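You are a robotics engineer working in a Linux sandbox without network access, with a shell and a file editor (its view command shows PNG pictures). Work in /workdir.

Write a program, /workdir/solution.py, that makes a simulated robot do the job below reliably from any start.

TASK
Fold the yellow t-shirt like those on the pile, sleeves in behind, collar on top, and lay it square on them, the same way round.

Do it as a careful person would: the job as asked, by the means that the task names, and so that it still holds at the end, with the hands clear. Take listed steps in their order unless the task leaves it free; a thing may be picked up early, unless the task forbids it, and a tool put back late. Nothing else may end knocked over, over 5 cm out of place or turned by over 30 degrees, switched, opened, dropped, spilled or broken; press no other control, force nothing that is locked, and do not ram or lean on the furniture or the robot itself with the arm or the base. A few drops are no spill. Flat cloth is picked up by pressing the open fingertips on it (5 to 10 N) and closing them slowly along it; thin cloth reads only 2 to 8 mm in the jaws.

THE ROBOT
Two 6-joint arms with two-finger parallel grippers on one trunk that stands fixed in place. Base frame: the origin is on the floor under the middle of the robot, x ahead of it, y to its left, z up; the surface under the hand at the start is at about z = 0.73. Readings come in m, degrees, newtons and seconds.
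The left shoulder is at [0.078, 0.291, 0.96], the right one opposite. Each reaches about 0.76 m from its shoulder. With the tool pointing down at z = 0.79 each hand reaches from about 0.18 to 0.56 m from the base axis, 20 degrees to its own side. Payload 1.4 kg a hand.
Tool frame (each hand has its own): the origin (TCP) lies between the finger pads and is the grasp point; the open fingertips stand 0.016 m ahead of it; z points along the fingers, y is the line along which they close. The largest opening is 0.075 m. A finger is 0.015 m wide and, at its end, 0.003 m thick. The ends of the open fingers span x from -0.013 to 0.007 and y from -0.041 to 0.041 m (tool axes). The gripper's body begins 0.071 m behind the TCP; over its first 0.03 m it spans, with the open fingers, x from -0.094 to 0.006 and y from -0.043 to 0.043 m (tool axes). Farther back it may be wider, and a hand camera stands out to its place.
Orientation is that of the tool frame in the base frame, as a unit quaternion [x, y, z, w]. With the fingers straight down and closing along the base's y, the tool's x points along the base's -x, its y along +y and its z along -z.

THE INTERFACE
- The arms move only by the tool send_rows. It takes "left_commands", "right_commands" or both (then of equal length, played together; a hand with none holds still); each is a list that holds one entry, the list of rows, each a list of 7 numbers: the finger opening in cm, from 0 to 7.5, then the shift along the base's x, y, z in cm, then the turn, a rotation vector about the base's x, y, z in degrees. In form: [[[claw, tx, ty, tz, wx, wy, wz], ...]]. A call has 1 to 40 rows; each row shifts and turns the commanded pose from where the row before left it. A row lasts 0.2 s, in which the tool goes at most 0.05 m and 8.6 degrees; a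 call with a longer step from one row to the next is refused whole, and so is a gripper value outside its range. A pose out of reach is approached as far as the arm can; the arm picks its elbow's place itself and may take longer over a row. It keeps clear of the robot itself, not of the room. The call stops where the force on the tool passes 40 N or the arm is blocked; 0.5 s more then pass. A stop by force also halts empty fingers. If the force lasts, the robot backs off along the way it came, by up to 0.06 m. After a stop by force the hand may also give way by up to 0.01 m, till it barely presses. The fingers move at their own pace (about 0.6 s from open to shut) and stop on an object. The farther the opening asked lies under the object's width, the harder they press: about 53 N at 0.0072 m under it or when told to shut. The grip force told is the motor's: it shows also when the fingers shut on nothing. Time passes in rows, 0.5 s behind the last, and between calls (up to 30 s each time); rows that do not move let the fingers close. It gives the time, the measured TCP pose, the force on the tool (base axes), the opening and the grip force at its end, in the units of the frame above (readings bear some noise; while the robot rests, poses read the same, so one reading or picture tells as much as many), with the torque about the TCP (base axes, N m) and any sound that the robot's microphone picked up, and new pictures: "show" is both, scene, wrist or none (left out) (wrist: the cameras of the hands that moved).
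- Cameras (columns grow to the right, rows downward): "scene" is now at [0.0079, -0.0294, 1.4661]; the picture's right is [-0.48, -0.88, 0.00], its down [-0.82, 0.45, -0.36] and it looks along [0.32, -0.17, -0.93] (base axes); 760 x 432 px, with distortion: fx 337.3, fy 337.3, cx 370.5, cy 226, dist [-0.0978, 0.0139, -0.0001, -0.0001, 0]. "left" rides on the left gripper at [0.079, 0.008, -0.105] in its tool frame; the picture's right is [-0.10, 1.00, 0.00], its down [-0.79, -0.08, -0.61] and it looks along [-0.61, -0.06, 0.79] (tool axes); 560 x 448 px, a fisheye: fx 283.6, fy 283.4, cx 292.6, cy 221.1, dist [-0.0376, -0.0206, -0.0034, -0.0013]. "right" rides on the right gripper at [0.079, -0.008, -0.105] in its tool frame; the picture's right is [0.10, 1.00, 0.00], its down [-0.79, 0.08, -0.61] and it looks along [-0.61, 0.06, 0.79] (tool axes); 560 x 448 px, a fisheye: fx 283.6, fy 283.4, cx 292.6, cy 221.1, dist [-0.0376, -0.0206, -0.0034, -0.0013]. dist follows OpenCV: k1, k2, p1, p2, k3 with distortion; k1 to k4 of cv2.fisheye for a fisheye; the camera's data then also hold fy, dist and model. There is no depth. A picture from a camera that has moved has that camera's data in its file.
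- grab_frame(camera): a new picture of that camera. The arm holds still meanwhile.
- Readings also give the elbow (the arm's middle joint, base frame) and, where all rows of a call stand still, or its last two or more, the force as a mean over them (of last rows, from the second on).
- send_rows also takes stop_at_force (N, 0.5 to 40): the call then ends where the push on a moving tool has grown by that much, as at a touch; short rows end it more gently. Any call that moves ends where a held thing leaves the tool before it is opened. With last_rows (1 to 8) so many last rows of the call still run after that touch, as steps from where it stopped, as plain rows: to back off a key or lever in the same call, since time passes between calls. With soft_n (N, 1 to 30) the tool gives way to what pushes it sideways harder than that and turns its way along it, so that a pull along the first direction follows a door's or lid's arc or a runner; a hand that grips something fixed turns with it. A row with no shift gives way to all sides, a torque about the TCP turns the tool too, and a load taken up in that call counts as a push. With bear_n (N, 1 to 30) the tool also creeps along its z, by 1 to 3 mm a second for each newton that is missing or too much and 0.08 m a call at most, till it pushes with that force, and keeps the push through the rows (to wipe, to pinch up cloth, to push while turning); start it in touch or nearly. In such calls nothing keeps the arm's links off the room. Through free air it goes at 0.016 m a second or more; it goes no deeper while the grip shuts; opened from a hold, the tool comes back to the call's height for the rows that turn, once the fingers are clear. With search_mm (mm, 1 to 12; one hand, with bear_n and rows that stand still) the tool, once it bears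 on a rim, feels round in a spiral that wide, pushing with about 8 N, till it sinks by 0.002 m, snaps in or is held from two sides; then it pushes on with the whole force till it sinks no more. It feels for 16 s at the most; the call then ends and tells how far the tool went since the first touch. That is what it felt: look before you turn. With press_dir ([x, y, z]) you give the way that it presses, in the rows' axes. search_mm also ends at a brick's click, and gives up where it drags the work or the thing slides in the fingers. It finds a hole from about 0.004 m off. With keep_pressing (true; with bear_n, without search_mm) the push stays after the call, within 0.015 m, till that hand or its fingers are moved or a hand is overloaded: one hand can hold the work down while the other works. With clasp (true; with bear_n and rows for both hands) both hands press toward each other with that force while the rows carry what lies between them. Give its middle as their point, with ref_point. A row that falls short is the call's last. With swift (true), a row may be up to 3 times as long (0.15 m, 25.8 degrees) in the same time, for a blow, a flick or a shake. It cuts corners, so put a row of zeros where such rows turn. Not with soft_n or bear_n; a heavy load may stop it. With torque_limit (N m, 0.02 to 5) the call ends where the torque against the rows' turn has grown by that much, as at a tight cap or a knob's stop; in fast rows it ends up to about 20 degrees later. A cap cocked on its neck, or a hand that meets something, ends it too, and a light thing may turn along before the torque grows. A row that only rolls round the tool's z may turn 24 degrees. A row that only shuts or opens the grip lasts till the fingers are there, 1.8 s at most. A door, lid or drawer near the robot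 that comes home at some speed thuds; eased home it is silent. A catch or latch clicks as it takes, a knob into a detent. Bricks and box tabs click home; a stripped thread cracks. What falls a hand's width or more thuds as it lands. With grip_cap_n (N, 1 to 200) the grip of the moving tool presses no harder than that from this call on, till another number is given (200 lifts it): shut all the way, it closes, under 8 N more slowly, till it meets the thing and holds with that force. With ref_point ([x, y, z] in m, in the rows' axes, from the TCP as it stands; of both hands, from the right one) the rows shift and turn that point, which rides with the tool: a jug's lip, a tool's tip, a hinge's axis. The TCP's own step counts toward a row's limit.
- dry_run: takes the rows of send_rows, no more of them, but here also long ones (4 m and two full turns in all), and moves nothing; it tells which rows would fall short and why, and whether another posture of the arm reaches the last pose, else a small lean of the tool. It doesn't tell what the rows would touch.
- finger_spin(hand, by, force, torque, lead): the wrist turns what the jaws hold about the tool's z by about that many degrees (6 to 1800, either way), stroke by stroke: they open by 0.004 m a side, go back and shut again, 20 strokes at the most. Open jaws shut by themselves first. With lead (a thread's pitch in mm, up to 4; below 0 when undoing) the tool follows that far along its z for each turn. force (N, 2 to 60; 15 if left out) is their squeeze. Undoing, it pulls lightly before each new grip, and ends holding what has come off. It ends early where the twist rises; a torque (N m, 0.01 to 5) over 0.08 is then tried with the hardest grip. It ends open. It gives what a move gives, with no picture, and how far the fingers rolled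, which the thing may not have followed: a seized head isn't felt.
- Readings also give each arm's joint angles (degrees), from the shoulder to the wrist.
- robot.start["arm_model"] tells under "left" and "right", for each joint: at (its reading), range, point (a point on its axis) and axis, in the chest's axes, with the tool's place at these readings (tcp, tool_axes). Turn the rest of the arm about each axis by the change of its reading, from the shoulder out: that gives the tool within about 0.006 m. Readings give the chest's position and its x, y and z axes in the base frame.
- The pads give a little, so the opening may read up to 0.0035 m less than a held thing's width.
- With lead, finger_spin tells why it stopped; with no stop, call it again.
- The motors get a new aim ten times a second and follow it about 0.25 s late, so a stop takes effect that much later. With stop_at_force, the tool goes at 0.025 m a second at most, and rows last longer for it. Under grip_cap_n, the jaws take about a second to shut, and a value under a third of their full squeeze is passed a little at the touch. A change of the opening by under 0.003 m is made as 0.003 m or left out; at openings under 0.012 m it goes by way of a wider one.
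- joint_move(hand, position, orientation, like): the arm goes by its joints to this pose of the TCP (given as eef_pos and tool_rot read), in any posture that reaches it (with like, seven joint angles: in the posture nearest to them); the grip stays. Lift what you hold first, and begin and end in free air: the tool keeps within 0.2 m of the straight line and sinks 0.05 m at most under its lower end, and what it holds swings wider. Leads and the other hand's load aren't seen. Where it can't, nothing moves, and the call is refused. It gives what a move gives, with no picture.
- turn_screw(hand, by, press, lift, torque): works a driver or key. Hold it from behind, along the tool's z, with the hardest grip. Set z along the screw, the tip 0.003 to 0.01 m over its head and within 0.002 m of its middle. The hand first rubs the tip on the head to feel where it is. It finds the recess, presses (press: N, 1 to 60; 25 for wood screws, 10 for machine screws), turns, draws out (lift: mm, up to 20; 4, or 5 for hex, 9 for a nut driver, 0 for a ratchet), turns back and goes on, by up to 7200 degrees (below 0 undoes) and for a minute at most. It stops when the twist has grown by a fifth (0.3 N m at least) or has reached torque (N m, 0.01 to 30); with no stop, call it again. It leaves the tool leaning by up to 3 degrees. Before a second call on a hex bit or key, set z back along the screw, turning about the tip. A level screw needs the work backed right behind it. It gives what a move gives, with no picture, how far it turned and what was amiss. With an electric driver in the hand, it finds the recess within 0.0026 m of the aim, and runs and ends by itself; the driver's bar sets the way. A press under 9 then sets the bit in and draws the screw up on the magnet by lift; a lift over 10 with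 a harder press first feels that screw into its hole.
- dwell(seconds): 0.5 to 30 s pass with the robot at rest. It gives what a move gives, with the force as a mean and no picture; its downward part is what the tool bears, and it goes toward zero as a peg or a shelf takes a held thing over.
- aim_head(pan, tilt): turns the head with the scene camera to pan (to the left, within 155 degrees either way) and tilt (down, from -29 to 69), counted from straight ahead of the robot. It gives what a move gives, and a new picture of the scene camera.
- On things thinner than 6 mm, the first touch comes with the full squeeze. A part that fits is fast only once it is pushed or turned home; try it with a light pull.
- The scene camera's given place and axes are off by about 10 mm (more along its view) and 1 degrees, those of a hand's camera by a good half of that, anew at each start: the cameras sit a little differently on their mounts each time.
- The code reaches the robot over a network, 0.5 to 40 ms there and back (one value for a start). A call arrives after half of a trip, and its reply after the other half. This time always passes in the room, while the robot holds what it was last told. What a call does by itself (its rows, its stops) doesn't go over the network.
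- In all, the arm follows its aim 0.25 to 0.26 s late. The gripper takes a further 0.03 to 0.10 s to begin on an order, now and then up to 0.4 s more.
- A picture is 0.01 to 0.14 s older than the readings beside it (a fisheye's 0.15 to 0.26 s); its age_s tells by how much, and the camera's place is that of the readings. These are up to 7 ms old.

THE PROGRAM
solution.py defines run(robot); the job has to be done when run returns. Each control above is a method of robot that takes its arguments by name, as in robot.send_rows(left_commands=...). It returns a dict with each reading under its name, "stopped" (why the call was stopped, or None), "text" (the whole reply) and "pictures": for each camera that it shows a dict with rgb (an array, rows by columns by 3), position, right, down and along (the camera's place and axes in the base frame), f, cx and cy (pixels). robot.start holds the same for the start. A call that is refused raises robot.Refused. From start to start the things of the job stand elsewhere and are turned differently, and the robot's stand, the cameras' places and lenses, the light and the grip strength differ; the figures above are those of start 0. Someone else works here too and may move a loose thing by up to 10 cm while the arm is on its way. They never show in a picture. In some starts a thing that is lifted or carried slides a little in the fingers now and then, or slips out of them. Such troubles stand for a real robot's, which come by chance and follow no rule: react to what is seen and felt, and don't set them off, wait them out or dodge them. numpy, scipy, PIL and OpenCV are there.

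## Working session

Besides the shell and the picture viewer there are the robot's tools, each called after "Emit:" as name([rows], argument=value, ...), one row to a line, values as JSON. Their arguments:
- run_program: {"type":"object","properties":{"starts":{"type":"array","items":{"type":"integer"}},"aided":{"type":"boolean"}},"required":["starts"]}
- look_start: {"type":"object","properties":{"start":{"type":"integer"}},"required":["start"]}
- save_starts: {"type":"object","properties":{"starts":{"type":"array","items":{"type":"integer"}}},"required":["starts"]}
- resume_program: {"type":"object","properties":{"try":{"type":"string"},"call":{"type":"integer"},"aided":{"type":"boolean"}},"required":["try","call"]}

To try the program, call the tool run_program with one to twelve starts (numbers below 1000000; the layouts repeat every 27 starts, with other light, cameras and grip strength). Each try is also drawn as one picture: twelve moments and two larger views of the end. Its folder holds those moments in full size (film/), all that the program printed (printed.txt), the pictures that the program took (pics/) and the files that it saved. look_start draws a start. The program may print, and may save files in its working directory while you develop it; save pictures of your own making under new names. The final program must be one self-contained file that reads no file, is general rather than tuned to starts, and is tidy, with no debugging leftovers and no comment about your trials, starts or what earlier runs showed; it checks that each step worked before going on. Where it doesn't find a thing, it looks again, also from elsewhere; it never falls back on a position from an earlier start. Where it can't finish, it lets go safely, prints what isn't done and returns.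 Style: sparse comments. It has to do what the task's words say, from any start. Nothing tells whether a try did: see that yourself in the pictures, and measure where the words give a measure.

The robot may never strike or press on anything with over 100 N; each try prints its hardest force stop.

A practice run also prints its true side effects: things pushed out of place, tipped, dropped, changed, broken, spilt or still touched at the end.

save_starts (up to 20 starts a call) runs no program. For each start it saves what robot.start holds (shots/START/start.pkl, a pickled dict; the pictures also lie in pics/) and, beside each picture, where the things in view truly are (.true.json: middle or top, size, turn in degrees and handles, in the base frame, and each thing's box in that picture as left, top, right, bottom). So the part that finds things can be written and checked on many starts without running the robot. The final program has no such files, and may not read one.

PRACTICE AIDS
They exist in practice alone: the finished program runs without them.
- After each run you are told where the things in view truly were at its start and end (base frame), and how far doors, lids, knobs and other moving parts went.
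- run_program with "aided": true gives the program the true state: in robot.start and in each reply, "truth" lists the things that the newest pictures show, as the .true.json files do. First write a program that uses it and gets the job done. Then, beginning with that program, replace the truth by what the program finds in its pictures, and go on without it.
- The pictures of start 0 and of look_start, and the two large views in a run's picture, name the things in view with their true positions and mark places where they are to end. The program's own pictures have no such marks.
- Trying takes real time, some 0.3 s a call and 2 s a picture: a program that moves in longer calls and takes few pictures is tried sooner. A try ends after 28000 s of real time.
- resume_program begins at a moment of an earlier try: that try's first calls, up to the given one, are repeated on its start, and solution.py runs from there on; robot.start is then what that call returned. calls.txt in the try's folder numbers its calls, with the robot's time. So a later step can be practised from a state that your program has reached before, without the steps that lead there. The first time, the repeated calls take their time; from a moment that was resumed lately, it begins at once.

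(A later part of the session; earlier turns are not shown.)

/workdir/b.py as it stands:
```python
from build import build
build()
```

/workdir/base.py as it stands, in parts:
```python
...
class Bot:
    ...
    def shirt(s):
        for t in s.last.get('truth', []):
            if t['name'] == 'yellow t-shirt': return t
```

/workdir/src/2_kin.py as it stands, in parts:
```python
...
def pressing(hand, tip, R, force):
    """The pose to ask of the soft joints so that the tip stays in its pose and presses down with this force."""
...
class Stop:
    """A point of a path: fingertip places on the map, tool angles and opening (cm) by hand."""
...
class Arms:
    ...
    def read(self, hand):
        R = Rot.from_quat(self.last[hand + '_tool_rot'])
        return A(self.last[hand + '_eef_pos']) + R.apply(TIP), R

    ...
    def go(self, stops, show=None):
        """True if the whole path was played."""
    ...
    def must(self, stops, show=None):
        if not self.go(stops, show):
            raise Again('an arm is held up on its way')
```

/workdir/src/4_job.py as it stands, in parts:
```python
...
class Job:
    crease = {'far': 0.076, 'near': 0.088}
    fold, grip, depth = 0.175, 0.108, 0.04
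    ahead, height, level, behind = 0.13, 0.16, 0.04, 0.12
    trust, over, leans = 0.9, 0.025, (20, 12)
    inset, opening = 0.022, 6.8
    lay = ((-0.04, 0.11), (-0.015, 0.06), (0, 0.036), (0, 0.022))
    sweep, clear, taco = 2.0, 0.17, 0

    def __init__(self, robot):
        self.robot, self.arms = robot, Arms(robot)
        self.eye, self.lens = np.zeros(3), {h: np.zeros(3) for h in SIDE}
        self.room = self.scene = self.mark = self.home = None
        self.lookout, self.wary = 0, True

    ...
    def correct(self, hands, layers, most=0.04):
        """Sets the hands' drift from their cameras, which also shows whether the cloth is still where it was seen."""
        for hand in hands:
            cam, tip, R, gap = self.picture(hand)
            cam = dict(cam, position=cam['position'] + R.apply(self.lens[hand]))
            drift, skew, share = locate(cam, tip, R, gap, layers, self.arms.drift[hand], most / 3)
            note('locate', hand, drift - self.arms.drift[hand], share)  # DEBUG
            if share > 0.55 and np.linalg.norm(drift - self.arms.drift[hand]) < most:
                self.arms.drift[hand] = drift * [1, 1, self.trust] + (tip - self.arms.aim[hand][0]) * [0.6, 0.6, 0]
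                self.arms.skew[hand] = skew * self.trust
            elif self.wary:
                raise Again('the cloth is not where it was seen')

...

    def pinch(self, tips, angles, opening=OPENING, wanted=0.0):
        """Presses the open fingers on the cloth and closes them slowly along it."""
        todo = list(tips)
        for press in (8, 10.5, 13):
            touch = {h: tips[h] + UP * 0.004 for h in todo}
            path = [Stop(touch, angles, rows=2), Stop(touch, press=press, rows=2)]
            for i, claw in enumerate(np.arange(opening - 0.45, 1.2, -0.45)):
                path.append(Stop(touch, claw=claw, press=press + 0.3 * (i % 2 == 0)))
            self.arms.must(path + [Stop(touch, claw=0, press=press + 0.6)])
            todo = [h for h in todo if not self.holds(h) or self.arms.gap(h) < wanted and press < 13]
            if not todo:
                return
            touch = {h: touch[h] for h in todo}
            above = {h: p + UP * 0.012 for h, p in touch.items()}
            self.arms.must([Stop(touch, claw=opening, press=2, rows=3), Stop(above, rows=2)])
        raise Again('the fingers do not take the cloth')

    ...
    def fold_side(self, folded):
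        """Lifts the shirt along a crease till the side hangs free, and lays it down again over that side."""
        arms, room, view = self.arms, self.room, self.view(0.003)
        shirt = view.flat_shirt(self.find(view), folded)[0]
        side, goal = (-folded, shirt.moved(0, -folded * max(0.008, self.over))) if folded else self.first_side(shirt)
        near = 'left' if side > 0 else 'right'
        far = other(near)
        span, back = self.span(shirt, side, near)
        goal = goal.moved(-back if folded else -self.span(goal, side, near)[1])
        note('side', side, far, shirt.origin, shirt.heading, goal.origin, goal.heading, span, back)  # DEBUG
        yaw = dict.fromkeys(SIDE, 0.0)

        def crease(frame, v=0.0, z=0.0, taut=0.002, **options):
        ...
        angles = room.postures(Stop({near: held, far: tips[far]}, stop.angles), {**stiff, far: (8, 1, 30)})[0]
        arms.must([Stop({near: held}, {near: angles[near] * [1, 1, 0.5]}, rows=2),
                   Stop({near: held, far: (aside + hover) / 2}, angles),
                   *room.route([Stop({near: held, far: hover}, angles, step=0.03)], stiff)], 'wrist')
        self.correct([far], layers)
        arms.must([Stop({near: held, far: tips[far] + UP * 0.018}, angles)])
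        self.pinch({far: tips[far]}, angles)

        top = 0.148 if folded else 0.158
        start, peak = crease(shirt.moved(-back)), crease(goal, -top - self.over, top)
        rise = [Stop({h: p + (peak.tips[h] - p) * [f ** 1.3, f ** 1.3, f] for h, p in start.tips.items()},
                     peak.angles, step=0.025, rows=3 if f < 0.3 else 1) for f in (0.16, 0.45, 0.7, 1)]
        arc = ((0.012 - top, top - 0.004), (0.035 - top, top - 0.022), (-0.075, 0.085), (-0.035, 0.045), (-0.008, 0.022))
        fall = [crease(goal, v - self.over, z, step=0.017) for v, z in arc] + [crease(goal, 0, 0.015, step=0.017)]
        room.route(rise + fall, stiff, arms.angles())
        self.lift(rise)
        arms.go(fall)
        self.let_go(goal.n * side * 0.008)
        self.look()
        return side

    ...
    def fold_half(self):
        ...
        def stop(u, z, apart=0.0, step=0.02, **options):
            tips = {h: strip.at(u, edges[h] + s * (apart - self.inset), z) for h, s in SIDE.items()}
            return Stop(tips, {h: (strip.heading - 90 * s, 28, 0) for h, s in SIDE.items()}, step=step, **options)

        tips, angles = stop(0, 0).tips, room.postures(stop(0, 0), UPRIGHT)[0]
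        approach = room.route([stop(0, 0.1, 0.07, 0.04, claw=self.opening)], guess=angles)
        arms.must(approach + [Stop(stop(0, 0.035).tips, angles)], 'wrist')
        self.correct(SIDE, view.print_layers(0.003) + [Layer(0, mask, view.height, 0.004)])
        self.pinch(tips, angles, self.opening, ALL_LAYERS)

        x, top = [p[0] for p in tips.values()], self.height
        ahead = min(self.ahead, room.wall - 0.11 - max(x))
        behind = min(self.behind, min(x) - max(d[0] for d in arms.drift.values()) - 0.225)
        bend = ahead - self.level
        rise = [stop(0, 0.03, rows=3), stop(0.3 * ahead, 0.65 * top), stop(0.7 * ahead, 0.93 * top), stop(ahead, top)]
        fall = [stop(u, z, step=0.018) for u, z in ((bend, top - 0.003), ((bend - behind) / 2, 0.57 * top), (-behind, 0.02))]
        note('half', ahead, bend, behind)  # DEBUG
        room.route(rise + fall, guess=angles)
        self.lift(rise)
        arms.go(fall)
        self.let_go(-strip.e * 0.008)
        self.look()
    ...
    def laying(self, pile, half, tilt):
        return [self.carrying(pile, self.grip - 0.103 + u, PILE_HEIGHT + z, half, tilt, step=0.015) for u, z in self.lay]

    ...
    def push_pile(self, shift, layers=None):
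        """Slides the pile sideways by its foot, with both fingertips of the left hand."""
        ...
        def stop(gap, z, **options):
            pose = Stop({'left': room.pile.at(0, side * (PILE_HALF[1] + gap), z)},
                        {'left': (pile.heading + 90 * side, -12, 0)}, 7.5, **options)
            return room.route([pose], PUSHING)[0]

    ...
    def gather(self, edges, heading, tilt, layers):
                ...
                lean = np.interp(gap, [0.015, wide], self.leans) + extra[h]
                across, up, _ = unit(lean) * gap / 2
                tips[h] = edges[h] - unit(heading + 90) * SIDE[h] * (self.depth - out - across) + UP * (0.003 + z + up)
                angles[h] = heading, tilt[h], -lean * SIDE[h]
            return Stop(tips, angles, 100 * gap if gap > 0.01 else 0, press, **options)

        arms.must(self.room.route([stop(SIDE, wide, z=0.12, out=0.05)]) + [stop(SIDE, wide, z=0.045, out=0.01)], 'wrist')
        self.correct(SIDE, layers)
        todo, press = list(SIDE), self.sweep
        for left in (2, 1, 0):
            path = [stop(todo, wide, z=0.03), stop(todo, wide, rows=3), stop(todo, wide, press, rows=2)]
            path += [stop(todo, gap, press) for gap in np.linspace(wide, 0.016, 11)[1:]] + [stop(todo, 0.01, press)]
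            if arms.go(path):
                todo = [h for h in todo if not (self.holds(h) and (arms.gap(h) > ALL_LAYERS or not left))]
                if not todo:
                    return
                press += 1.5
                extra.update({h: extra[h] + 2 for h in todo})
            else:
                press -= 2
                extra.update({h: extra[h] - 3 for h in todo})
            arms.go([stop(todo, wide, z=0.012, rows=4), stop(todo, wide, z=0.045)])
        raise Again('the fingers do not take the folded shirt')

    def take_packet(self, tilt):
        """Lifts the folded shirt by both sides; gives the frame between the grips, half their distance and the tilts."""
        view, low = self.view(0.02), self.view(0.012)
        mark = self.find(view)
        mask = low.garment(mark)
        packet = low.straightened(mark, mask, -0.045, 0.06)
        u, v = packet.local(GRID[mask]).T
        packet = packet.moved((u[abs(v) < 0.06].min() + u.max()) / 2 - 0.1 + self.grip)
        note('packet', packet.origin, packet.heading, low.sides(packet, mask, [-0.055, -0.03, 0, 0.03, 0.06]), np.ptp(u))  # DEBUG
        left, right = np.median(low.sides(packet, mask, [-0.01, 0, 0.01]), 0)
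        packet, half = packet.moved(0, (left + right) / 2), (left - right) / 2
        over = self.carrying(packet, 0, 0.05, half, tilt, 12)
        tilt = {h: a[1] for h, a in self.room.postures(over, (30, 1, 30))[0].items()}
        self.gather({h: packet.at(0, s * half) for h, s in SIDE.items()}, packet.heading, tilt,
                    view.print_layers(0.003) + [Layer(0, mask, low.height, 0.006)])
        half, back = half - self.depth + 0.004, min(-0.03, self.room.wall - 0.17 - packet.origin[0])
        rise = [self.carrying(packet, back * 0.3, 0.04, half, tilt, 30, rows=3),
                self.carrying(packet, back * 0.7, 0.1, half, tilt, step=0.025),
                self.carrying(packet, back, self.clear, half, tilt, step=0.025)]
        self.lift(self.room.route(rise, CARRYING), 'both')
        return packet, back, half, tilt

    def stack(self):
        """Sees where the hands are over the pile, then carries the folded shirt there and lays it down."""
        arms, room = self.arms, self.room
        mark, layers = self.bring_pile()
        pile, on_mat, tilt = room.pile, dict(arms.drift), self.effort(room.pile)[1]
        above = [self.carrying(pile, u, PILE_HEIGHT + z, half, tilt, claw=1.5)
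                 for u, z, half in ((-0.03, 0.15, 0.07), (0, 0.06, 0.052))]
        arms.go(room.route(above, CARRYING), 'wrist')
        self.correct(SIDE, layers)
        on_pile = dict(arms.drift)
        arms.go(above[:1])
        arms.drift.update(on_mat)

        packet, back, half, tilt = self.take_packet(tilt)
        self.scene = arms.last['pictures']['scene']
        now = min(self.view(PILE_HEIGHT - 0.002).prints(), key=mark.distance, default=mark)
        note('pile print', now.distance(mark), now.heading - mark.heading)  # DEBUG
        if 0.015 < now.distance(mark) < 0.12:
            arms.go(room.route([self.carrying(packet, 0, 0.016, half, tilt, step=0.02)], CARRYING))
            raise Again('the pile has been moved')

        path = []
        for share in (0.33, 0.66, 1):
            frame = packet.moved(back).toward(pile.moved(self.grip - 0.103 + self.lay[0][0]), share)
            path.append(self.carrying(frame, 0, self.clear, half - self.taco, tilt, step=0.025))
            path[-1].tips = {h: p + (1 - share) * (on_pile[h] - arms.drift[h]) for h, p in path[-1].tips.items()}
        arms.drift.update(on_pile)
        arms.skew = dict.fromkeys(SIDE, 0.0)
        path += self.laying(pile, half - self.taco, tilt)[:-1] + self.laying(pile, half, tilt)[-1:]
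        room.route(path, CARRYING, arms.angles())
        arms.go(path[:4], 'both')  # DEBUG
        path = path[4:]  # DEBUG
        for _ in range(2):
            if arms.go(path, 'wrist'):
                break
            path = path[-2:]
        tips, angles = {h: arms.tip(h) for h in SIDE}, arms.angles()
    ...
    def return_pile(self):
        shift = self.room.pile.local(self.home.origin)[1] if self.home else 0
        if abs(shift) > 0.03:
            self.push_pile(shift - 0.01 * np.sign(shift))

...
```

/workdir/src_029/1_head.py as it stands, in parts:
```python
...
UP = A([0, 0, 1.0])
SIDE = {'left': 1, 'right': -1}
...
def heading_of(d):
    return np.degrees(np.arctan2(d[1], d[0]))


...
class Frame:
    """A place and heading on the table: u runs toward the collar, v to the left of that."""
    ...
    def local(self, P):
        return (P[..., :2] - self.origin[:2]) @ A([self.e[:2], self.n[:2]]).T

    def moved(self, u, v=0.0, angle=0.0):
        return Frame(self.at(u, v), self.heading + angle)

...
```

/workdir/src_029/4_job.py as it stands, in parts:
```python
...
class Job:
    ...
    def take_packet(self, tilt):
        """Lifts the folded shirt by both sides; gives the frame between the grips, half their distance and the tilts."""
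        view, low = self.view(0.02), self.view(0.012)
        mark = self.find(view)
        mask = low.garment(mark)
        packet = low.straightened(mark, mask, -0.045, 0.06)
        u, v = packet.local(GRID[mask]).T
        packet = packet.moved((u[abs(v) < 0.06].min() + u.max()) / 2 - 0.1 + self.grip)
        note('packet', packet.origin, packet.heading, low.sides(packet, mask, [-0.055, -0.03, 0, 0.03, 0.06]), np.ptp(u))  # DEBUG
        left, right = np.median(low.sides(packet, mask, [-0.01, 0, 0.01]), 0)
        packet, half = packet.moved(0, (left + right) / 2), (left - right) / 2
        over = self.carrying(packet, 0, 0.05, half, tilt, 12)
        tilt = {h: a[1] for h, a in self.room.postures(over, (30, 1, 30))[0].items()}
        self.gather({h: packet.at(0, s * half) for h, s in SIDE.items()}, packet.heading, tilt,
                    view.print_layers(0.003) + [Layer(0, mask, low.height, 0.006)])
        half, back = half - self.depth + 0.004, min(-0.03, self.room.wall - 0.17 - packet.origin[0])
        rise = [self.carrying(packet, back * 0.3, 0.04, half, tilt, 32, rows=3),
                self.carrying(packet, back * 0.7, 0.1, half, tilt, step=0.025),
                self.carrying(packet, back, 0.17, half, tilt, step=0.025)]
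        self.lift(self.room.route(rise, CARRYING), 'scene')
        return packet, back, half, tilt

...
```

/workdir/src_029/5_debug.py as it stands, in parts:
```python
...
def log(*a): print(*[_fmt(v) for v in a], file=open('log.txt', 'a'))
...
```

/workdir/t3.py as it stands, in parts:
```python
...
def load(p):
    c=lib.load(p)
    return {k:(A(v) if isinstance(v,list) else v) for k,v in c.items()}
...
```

View /workdir/v/b.png

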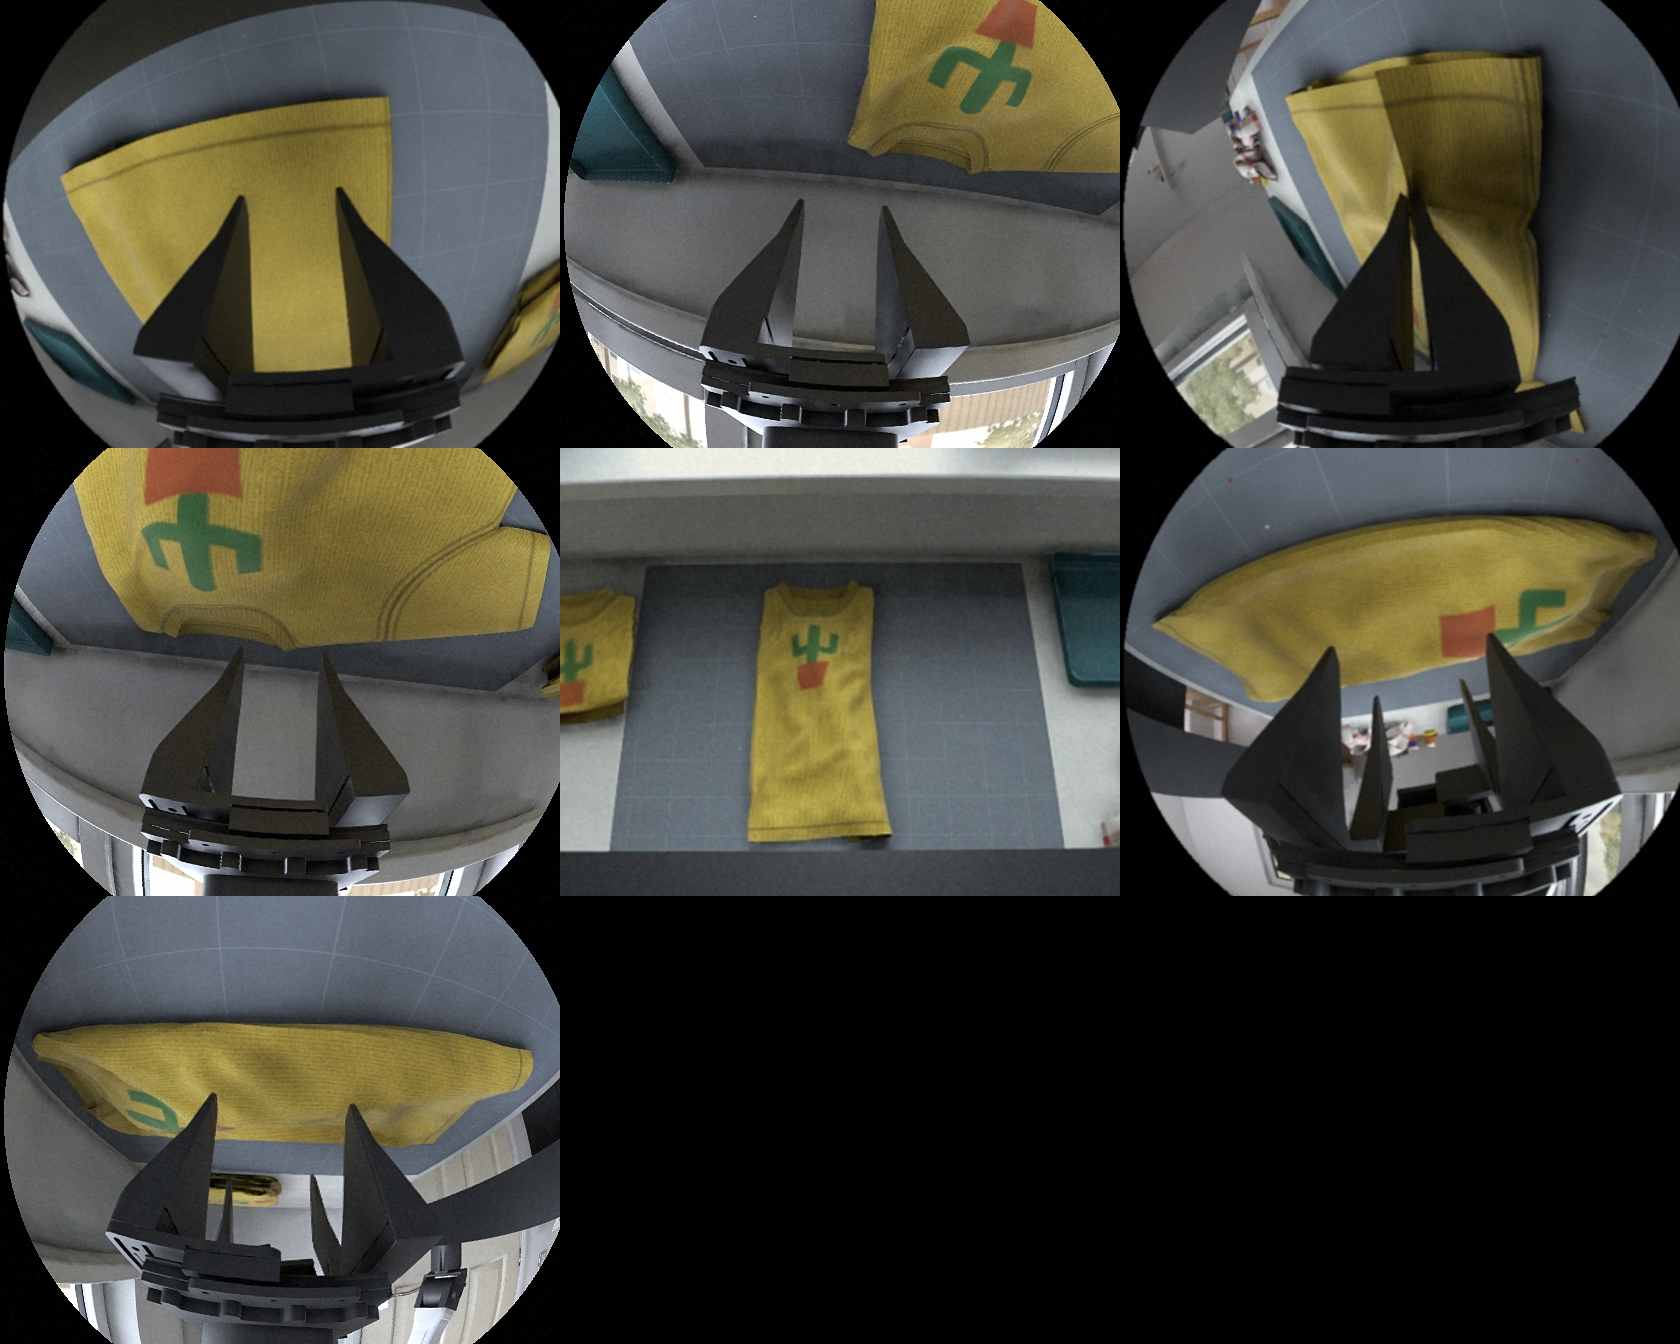

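```bash
cd /workdir && cat > ps.py <<'E'
import sys,glob,re,numpy as np
rows=[]
for run in sys.argv[1].split(','):
  for f in sorted(glob.glob(f'runs/{run}_start*/log.txt')):
    k=0; st=''; loc={}; first={}
    for l in open(f):
        if '#side ' in l: st='side'; far=l.split()[2][0]; k+=1
        if '#strip' in l: st='half'
        if '#packet' in l: st='gather'
        m=re.search(r'locate (\w) change.* d \[.*,(-?\d+)\] rot \[(.*?),(.*?),(.*?)\] k ([\d.]+)',l)
        if m: loc[m[1]]=[float(x) for x in m.groups()[1:]]; first[m[1]]=True
        if l.startswith(('pinch','gather')):
            for m in re.finditer(r'\| (\w) ([\d.]+) ([-\d.]+) ([\d.]+) \((.*?) (.*?) (.*?)\) e\[(.*?),(.*?),(.*?)\] Fz (-?\d+) g ([\d.]+)/(\d+)',l):
                if float(m[12])<15 and first.get(m[1]):
                    first[m[1]]=False
                    rows.append((st+('' if st!='side' else ('far' if m[1]==far else 'near')),f.split('/')[1],m[1],int(m[10]),int(m[11]),float(m[12]),int(m[13]),*loc[m[1]]))
for st in ('sidenear','sidefar','half','gather'):
    R=[r for r in rows if r[0]==st]; a=np.array([r[3:] for r in R]); print(st,len(R),'ez %.1f±%.1f'%(a[:,0].mean(),a[:,0].std()),'F %.1f±%.1f'%(a[:,1].mean(),a[:,1].std()))
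    for F in range(0,16):
        g=sorted(a[a[:,1]==F,2])
        if g: print('  F',F,*g)
E
python3 ps.py 029; python3 ps.py 030
```

```text
sidenear 26 ez 1.0±1.8 F 7.0±1.4
  F 5 3.6 4.5
  F 6 1.8 2.5 3.0 3.4 3.8 3.8 3.8 4.1 4.3
  F 7 2.6 3.6 4.3 4.4 4.8 4.9
  F 8 2.9 3.7 3.8 3.8 4.1 4.2 4.3
  F 9 5.0
  F 12 3.7
sidefar 25 ez 2.9±6.7 F 8.2±2.4
  F 6 3.2
  F 7 3.4 5.3
  F 8 3.0 3.5 3.5 3.5 3.6 3.6 3.7 3.7 3.9 4.0 4.0
  F 9 3.5 3.6 3.8 4.1 4.2
  F 10 3.2 3.8 3.8
  F 11 3.8
  F 12 3.8
half 24 ez 1.5±2.9 F 8.0±1.5
  F 5 2.9
  F 6 6.2 6.4 6.5 7.0
  F 7 7.0
  F 8 5.3 6.4 6.7 6.8 7.0 7.0 7.2 7.9 8.1 8.4
  F 9 3.8 4.0 7.3 7.5
  F 10 7.0 7.5 7.8
  F 11 7.1
gather 40 ez 6.7±4.7 F 3.0±2.0
  F 0 3.6 3.7 14.8 14.8
  F 1 4.8 6.5 6.8 7.8 8.7
  F 2 2.8 3.5 3.5 4.0 4.0 5.4 6.4 6.5 7.4 7.6 7.7 7.8
  F 3 3.5 3.5 5.7
  F 4 4.5 6.7 7.3 7.4 7.7 8.0 13.6
  F 5 3.5 7.2 7.4
  F 6 6.2 7.0 7.0 8.6
  F 7 6.9
  F 8 6.9
sidenear 24 ez 1.5±2.1 F 7.2±1.4
  F 4 3.7
  F 5 0.0 4.0
  F 6 3.8 4.0 4.3
  F 7 2.9 3.2 3.9 4.0 4.3 4.8
  F 8 2.7 3.2 3.5 4.0 4.2 4.3 4.3 4.4 4.4
  F 9 3.4 3.6
  F 10 4.0
sidefar 24 ez 1.5±2.6 F 8.8±1.1
  F 7 2.8 3.7 4.1
  F 8 3.1 3.3 3.5 3.6 3.9 4.0 4.6
  F 9 3.4 3.5 3.7 3.7 4.3
  F 10 2.9 3.2 3.7 3.8 3.8 3.9 4.0 4.0 4.1
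half 24 ez 3.4±2.6 F 9.0±1.5
  F 5 4.9
  F 7 6.6 6.6
  F 8 6.9 7.0 7.5 7.6 7.7
  F 9 6.8 7.0 7.1 7.2 7.3 7.7
  F 10 6.6 6.8 7.1 7.3 7.3 7.3
  F 11 6.5 6.8 7.1 7.6
gather 26 ez 5.3±3.1 F 4.7±1.4
  F 2 2.5 4.1
  F 3 2.4 2.9
  F 4 6.7 6.9 6.9 7.0 7.1 7.2 7.6 8.3 8.3
  F 5 5.6 6.5 6.8 7.1 7.1 7.2
  F 6 7.1 7.2 7.5 8.3 8.3
  F 7 8.0
  F 8 7.3
```

```bash
cd /workdir && cat > sk.py <<'E'
import sys,glob,json,re,numpy as np,solution as S
def tt(p): return [t for t in json.load(open(p))['truth'] if t['name']=='yellow t-shirt'][0]
def fr(t):
    c=np.array(t['corners']); c=c[np.argsort(c[:,0])]; m=c[:2].mean(0); F=S.Frame(m,S.heading_of(c[2:].mean(0)-m)); n=F.local(c[:2]); n=n[np.argsort(-n[:,1])]; f=F.local(c[2:]); f=f[np.argsort(-f[:,1])]; return F,n*1000,f*1000
for run in sys.argv[1].split(','):
  for d in sorted(glob.glob(f'runs/{run}_start*')):
    try: a=tt(sorted(glob.glob(d+'/p*look_fold_side_scene.json'))[-1]); b=tt(sorted(glob.glob(d+'/p*look_fold_half_scene.json'))[-1])
    except Exception: continue
    F,n,f=fr(a); G,n2,f2=fr(b); h1=F.local(np.array(a['own_corners'][:2]))*1000; h2=G.local(np.array(b['own_corners'][:2]))*1000
    L=open(d+'/log.txt').read(); L=L[L.index('#strip'):L.index('look_fold_half')]; st=re.search(r'#strip \[(.*?),(.*?),.*?\] (\S+)',L)
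    E=[np.array(re.findall(r'e\[(.*?),(.*?),(.*?)\]',l),float) for l in L.split('\n') if re.match('pinch|lift|fold_half',l) and l.count('e[')==2]
    rot=re.findall(r'd \[.*,(.*?)\] rot \[.*?,(.*?),',L)
    print(d[5:].ljust(12),'skew %3d  foldangle %5.1f turn %5.1f (est-true %4.1f) nearw %d farw %d hemw %d->%d'%(h2[:,1].mean()-h1[:,1].mean(),np.degrees(np.arctan2(n2[1,0]-n2[0,0],n2[0,1]-n2[1,1])),G.heading-F.heading,float(st[3])-F.heading,n2[0,1]-n2[1,1],f2[0,1]-f2[1,1],h1[0,1]-h1[1,1],h2[0,1]-h2[1,1]),'l-r',*[(e[0]-e[1]).astype(int).tolist() for e in (E[1],E[-2],E[-1])],rot)
E
python3 sk.py 030,029
```

```text
030_start10  skew  14  foldangle   3.2 turn   2.4 (est-true -0.5) nearw 159 farw 205 hemw 41->83 l-r [-7, -8, -7] [-1, -4, 3] [1, -13, -4] [('6', '0'), ('-3', '2')]
030_start14  skew   2  foldangle  -2.2 turn  -3.4 (est-true -1.2) nearw 170 farw 190 hemw 87->119 l-r [2, -6, 2] [0, -1, 0] [2, -5, 2] [('2', '1'), ('5', '2')]
030_start16  skew  -1  foldangle  -1.0 turn   0.5 (est-true -0.6) nearw 163 farw 183 hemw 49->76 l-r [-1, -4, -2] [0, -2, -2] [-3, -5, 0] [('1', '-1'), ('6', '0')]
030_start18  skew -18  foldangle   0.8 turn   1.9 (est-true -1.2) nearw 165 farw 195 hemw 66->125 l-r [-4, -7, -2] [1, -3, -1] [-2, -10, -1] [('6', '0'), ('5', '2')]
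030_start19  skew  22  foldangle   6.6 turn  -1.9 (est-true -0.5) nearw 152 farw 186 hemw 62->89 l-r [-4, -4, -11] [-2, -5, -1] [-6, -8, -3] [('4', '-8'), ('1', '1')]
030_start2   skew  15  foldangle   1.4 turn  -1.2 (est-true -0.2) nearw 156 farw 173 hemw 67->112 l-r [-1, -1, -1] [4, 1, 2] [-2, -6, 2] [('2', '1'), ('1', '2')]
030_start20  skew -26  foldangle   0.4 turn   4.7 (est-true -0.3) nearw 148 farw 188 hemw 45->101 l-r [-5, -1, -5] [-6, 2, -7] [-2, -3, -4] [('6', '-4'), ('4', '2')]
030_start21  skew  -6  foldangle  -0.1 turn  -7.0 (est-true  1.1) nearw 146 farw 206 hemw 44->77 l-r [1, -5, 3] [0, 1, -3] [-4, -7, -2] [('1', '-1'), ('2', '0')]
030_start3   skew  -5  foldangle  -3.3 turn   0.8 (est-true  0.3) nearw 151 farw 170 hemw 71->106 l-r [-5, -2, 4] [-2, 2, -3] [2, -4, 4] [('2', '1'), ('3', '-5')]
030_start4   skew -31  foldangle  -4.9 turn   2.6 (est-true -0.7) nearw 164 farw 207 hemw 46->87 l-r [0, -6, -1] [1, 4, -3] [-1, -11, -2] [('0', '-1'), ('2', '4')]
030_start5   skew  20  foldangle  -0.1 turn   1.8 (est-true  0.2) nearw 164 farw 177 hemw 67->151 l-r [-3, -8, -1] [1, -3, 2] [2, -6, -1] [('6', '-1'), ('5', '-2')]
030_start7   skew  21  foldangle   1.4 turn  -0.3 (est-true  0.2) nearw 158 farw 171 hemw 62->124 l-r [-5, -3, -1] [0, -5, 2] [0, -4, 1] [('3', '0'), ('3', '1')]
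029_start27  skew  12  foldangle  -2.0 turn   8.7 (est-true  0.1) nearw 149 farw 179 hemw 18->74 l-r [-10, -3, -8] [-5, -1, -1] [-1, -9, 0] [('3', '0'), ('3', '1')]
029_start28  skew  11  foldangle   8.8 turn  -6.1 (est-true -0.4) nearw 151 farw 178 hemw 66->100 l-r [0, 1, 0] [3, 2, -3] [-1, -6, 0] [('2', '1'), ('4', '1')]
029_start29  skew  24  foldangle   4.1 turn   3.2 (est-true -1.3) nearw 158 farw 178 hemw 53->78 l-r [0, -4, -2] [-3, 4, 0] [1, -7, 5] [('1', '2'), ('3', '2')]
029_start33  skew  12  foldangle  -1.3 turn  -1.3 (est-true  1.0) nearw 157 farw 198 hemw 65->127 l-r [3, 1, 1] [2, 11, -1] [1, -8, 3] [('1', '-1'), ('1', '0')]
029_start35  skew -38  foldangle  -9.2 turn   5.6 (est-true -1.3) nearw 142 farw 188 hemw 37->150 l-r [-9, -3, -3] [0, 3, -1] [1, -8, -1] [('0', '-2'), ('0', '5')]
029_start36  skew -18  foldangle  -4.3 turn  -3.2 (est-true -1.6) nearw 163 farw 189 hemw 54->124 l-r [3, -6, 4] [2, -3, 0] [1, -9, 0] [('1', '1'), ('4', '0')]
029_start39  skew  24  foldangle   2.4 turn   2.4 (est-true -0.8) nearw 163 farw 180 hemw 74->125 l-r [-1, -3, -4] [-2, -1, -1] [-1, -8, -3] [('4', '-1'), ('3', '0')]
029_start42  skew   5  foldangle   1.1 turn   4.0 (est-true  0.3) nearw 159 farw 186 hemw 54->99 l-r [6, -3, 3] [0, -2, 0] [0, -7, 0] [('3', '2'), ('5', '0')]
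029_start44  skew  14  foldangle   3.7 turn  -0.3 (est-true -1.4) nearw 163 farw 196 hemw -1->7 l-r [3, -1, -8] [-10, -7, -24] [4, -6, -10] [('1', '-2'), ('-2', '2')]
029_start46  skew  29  foldangle   2.7 turn  -0.3 (est-true -0.3) nearw 155 farw 191 hemw 45->48 l-r [-16, 2, -10] [1, 3, -1] [0, -7, -1] [('5', '-1'), ('3', '1')]
029_start49  skew -45  foldangle  -3.8 turn  -2.7 (est-true  0.2) nearw 152 farw 193 hemw 21->90 l-r [0, -9, 3] [-1, -2, -3] [-1, -9, -1] [('2', '2'), ('2', '1')]
029_start51  skew  -1  foldangle  -1.0 turn   0.6 (est-true -1.5) nearw 156 farw 194 hemw 40->77 l-r [-3, -6, -1] [-1, 1, 1] [0, -8, 0] [('2', '0'), ('2', '1')]
```

```bash
cd /workdir && grep -A12 '#length' runs/030_start2/log.txt | cut -c1-330; for s in 3 4 5 7 10 14 16 18 19 20 21 2; do python3 - <<E
import re,numpy as np
L=open('runs/030_start$s/log.txt').read()
p=re.search(r'#pile \[(.*?),(.*?),.*?\] (\S+)',L); t=re.search(r'pile \[\(\[(.*?), (.*?)\], (.*?)\)',L)
print($s,np.round(np.array(p.groups(),float)-np.array(t.groups(),float),3),re.findall('#top.*',L),re.findall('#packet.*',L)[0][30:])
E
done
```

```text
  #length 0.206
  #effort [[1989.47,448.406],[0.0,0.03]]
  #pile [0.357,0.452,0.73] 6.075 0.030
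push_pile        r733 t91.6 | l 0.329 0.562 0.795 (95 8 0) e[0,4,6] Fz 2 g 74.7/0
   locate l change [-3,-21] d [10,3,2] rot [-2,0,1] k 0.91 n 153
push_pile        r738 t94.6 | l 0.341 0.514 0.734 (96 -10 -1) e[1,13,2] Fz 2 g 74.7/0
push_pile        r740 t96.3 | l 0.335 0.544 0.872 (96 -1 0) e[-1,-2,-7] Fz -1 g 74.7/0
look_push_pile   r746 t99.7 | l 0.348 0.328 1.070 (0 48 -1) e[-2,4,-8] Fz -2 g 74.7/0 | r 0.354 -0.322 1.077 (0 49 0) e[0,2,-2] Fz -1 g 29.6/0
  #truth corners [[0.275,-0.091],[0.452,-0.08],[0.436,0.093],[0.254,0.064]] own [[0.416,0.068],[0.434,-0.043],[0.381,0.011],[0.388,-0.038]] neck [0.452,0.015] top 0.763 pile [([0.355, 0.417], 8.0), ([0.349, 0.423], 6.0)]
  #effort [[379.951],[0.0]]
  #pile [0.364,0.421,0.73] 7.451 0
stack            r757 t105.0 | l 0.344 0.473 0.835 (6 12 -34) e[-3,5,5] Fz 1 g 14.7/0 | r 0.362 0.378 0.830 (7 26 61) e[-3,1,0] Fz 2 g 14.6/0
   locate l change [0,-1] d [10,5,0] rot [-2,0,2] k 0.92 n 240
3 [-0.007  0.003 -0.213] ['#top [-0.009,0.011] 0.161'] 936 [[0.082,-0.078],[0.083,-0.086],[0.086,-0.091],[0.091,-0.084],[0.088,-0.084]] 0.216
4 [-0.012 -0.015 -1.702] ['#top [-0.013,-0.015] 3.821'] 221 [[0.08,-0.072],[0.098,-0.078],[0.094,-0.09],[0.095,-0.098],[0.1,-0.099]] 0.221
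5 [-0.005 -0.033 -0.405] ['#top [-0.002,-0.005] 2.926'] 016 [[0.081,-0.085],[0.087,-0.089],[0.092,-0.097],[0.099,-0.101],[0.105,-0.101]] 0.215
7 [-2.100e-02  1.000e-03 -1.702e+00] ['#top [-0.01,-0.008] -5.302'] 031 [[0.082,-0.087],[0.086,-0.09],[0.091,-0.092],[0.093,-0.095],[0.084,-0.097]] 0.213
10 [-0.005 -0.011 -2.33 ] ['#top [0.007,0.003] 2.551'] .813 [[0.077,-0.081],[0.081,-0.088],[0.091,-0.09],[0.097,-0.094],[0.097,-0.098]] 0.220
14 [ 2.700e-02  1.000e-03 -1.839e+00] ['#top [-0.007,-0.012] 1.317'] 415 [[0.088,-0.09],[0.09,-0.092],[0.096,-0.096],[0.098,-0.1],[0.093,-0.102]] 0.204
16 [ 0.01   0.006 -0.781] ['#top [-0.011,-0.001] 3.670'] 693 [[0.084,-0.082],[0.084,-0.084],[0.083,-0.089],[0.091,-0.091],[0.093,-0.093]] 0.208
18 [-0.002 -0.01  -1.803] ['#top [-0.009,-0.011] -2.647'] 525 [[0.096,-0.081],[0.092,-0.087],[0.092,-0.097],[0.094,-0.095],[0.097,-0.096]] 0.212
19 [-0.004 -0.012  0.106] ['#top [0.005,-0.008] 2.618'] 49 [[0.069,-0.034],[0.079,-0.084],[0.088,-0.089],[0.095,-0.09],[0.087,-0.089]] 0.219
20 [ 0.008  0.007 -0.52 ] ['#top [-0.01,0.014] 4.428'] 843 [[0.088,-0.078],[0.089,-0.087],[0.092,-0.096],[0.097,-0.099],[0.098,-0.086]] 0.221
21 [ 0.003 -0.017 -0.693] ['#top [-0.001,0.018] 10.566'] .953 [[0.087,-0.081],[0.087,-0.086],[0.089,-0.089],[0.093,-0.091],[0.096,-0.095]] 0.217
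2 [ 0.009  0.004 -0.925] ['#top [-0.013,0.006] 4.733'] 37 [[0.084,-0.086],[0.087,-0.087],[0.092,-0.094],[0.095,-0.097],[0.076,-0.097]] 0.209
```

```bash
cd /workdir && cp -r src src_030 && python3 - <<'E'
t=open('src/4_job.py').read()
def sub(a,b):
    global t
    assert a in t,a; t=t.replace(a,b,1)
a=t.index("    crease = {"); b=t.index("    def __init__(self, robot):")
t=t[:a]+'''    crease = {'far': 0.073, 'near': 0.084}
    fold, grip, depth = 0.175, 0.112, 0.04
    inset, opening = 0.022, 6.8
    lay = ((-0.04, 0.11), (-0.015, 0.06), (0, 0.036), (0, 0.022))
    sweep, leans, push = 4.0, (20, 12), 8

'''+t[b:]
sub('''                self.arms.drift[hand] = drift * [1, 1, self.trust] + (tip - self.arms.aim[hand][0]) * [0.6, 0.6, 0]
                self.arms.skew[hand] = skew * self.trust
''','''                trust = np.interp(share, [0.65, 0.9], [0, 0.9])
                self.arms.drift[hand] = drift * [1, 1, trust] + (tip - self.arms.aim[hand][0]) * [0.6, 0.6, 0]
                self.arms.skew[hand] = skew * trust
''')
sub('''    def pinch(self, tips''','''    def feel(self, hands, force):
        """Sets the height of hands that press on the table so that they do it with this force."""
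        for hand in hands:
            lack = np.clip(force - self.arms.last[hand + '_wrist_force'][2], -4, 4)
            tip, R = self.arms.aim[hand]
            self.arms.drift[hand] = self.arms.drift[hand] + UP * (tip - pressing(hand, tip, R, lack)[0])

    def pinch(self, tips''')
sub('''        for press in (8, 10.5, 13):
            touch = {h: tips[h] + UP * 0.004 for h in todo}
            path = [Stop(touch, angles, rows=2), Stop(touch, press=press, rows=2)]
            for i, claw''','''        for left, press in ((2, self.push), (1, self.push + 2), (0, self.push + 4)):
            touch = {h: tips[h] + UP * 0.004 for h in todo}
            self.arms.must([Stop(touch, angles, rows=2), Stop(touch, press=press, rows=2)])
            self.feel(todo, press)
            path = [Stop(touch, press=press)]
            for i, claw''')
sub('< wanted and press < 13]','< wanted and left]')
sub('''        side, goal = (-folded, shirt.moved(0, -folded * max(0.008, self.over))) if folded''','''        top, drag = (0.148, 0.015) if folded else (0.158, 0.025)
        side, goal = (-folded, shirt.moved(0, -folded * drag)) if folded''')
sub('''        top = 0.148 if folded else 0.158
''','')
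sub('-top - self.over','-top - drag'); sub('v - self.over','v - drag')
sub('''        x, top = [p[0] for p in tips.values()], self.height
        ahead = min(self.ahead, room''','''        x, top = [p[0] for p in tips.values()], 0.155
        ahead = min(0.15, room''')
sub('min(self.behind, min','min(0.13, min')
sub('bend = ahead - self.level','bend = min(ahead - 0.04, 0.185 - behind)')
sub('''        todo, press = list(SIDE), self.sweep
        for left in (2, 1, 0):
            path = [stop(todo, wide, z=0.03), stop(todo, wide, rows=3), stop(todo, wide, press, rows=2)]
            path += [stop(todo, gap, press) for gap in np.linspace(wide, 0.016, 11)[1:]] + [stop(todo, 0.01, press)]
            if arms.go(path):
''','''        todo, press = list(SIDE), self.sweep
        for left in (2, 1, 0):
            arms.must([stop(todo, wide, z=0.03), stop(todo, wide, rows=3), stop(todo, wide, 2, rows=2)])
            self.feel(todo, press)
            if arms.go([stop(todo, gap, 2) for gap in (*np.linspace(wide, 0.016, 11), 0.01)]):
''')
sub('''                press += 1.5
                extra.update({h: extra[h] + 2 for h in todo})
''','''                press += 1.5
''')
sub('''                press -= 2
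                extra.update({h: extra[h] - 3 for h in todo})''','''                press -= 1
                extra.update({h: extra[h] - 4 for h in todo})''')
sub('self.clear, half, tilt, step=0.025)]','0.17, half, tilt, step=0.025)]')
sub('self.clear, half - self.taco,','0.17, half,')
sub('self.laying(pile, half - self.taco, tilt)[:-1] + self.laying(pile, half, tilt)[-1:]','self.laying(pile, half, tilt)')
sub('''        on_pile = dict(arms.drift)
''','''        on_pile, arms.skew = dict(arms.drift), dict.fromkeys(SIDE, 0.0)
''')
sub('if abs(shift) > 0.03:\n            self.push_pile(shift - 0.01 * np.sign(shift))','if abs(shift) > 0.037:\n            self.push_pile(shift - 0.015 * np.sign(shift))')
open('src/4_job.py','w').write(t)
E
python3 b.py && python3 fake.py 14 | cut -c1-200 | tail -4
```

```text
  #pile [0.408,0.392,0.73] -26.736 0
  #packet [0.342,0.013,0.73] -1.091 [[0.094,-0.09],[0.091,-0.093],[0.095,-0.097],[0.098,-0.098],[0.096,-0.098]] 0.214
  #pile print 0.000 0.000
  #top [-0.036,-0.015] 5.667
```

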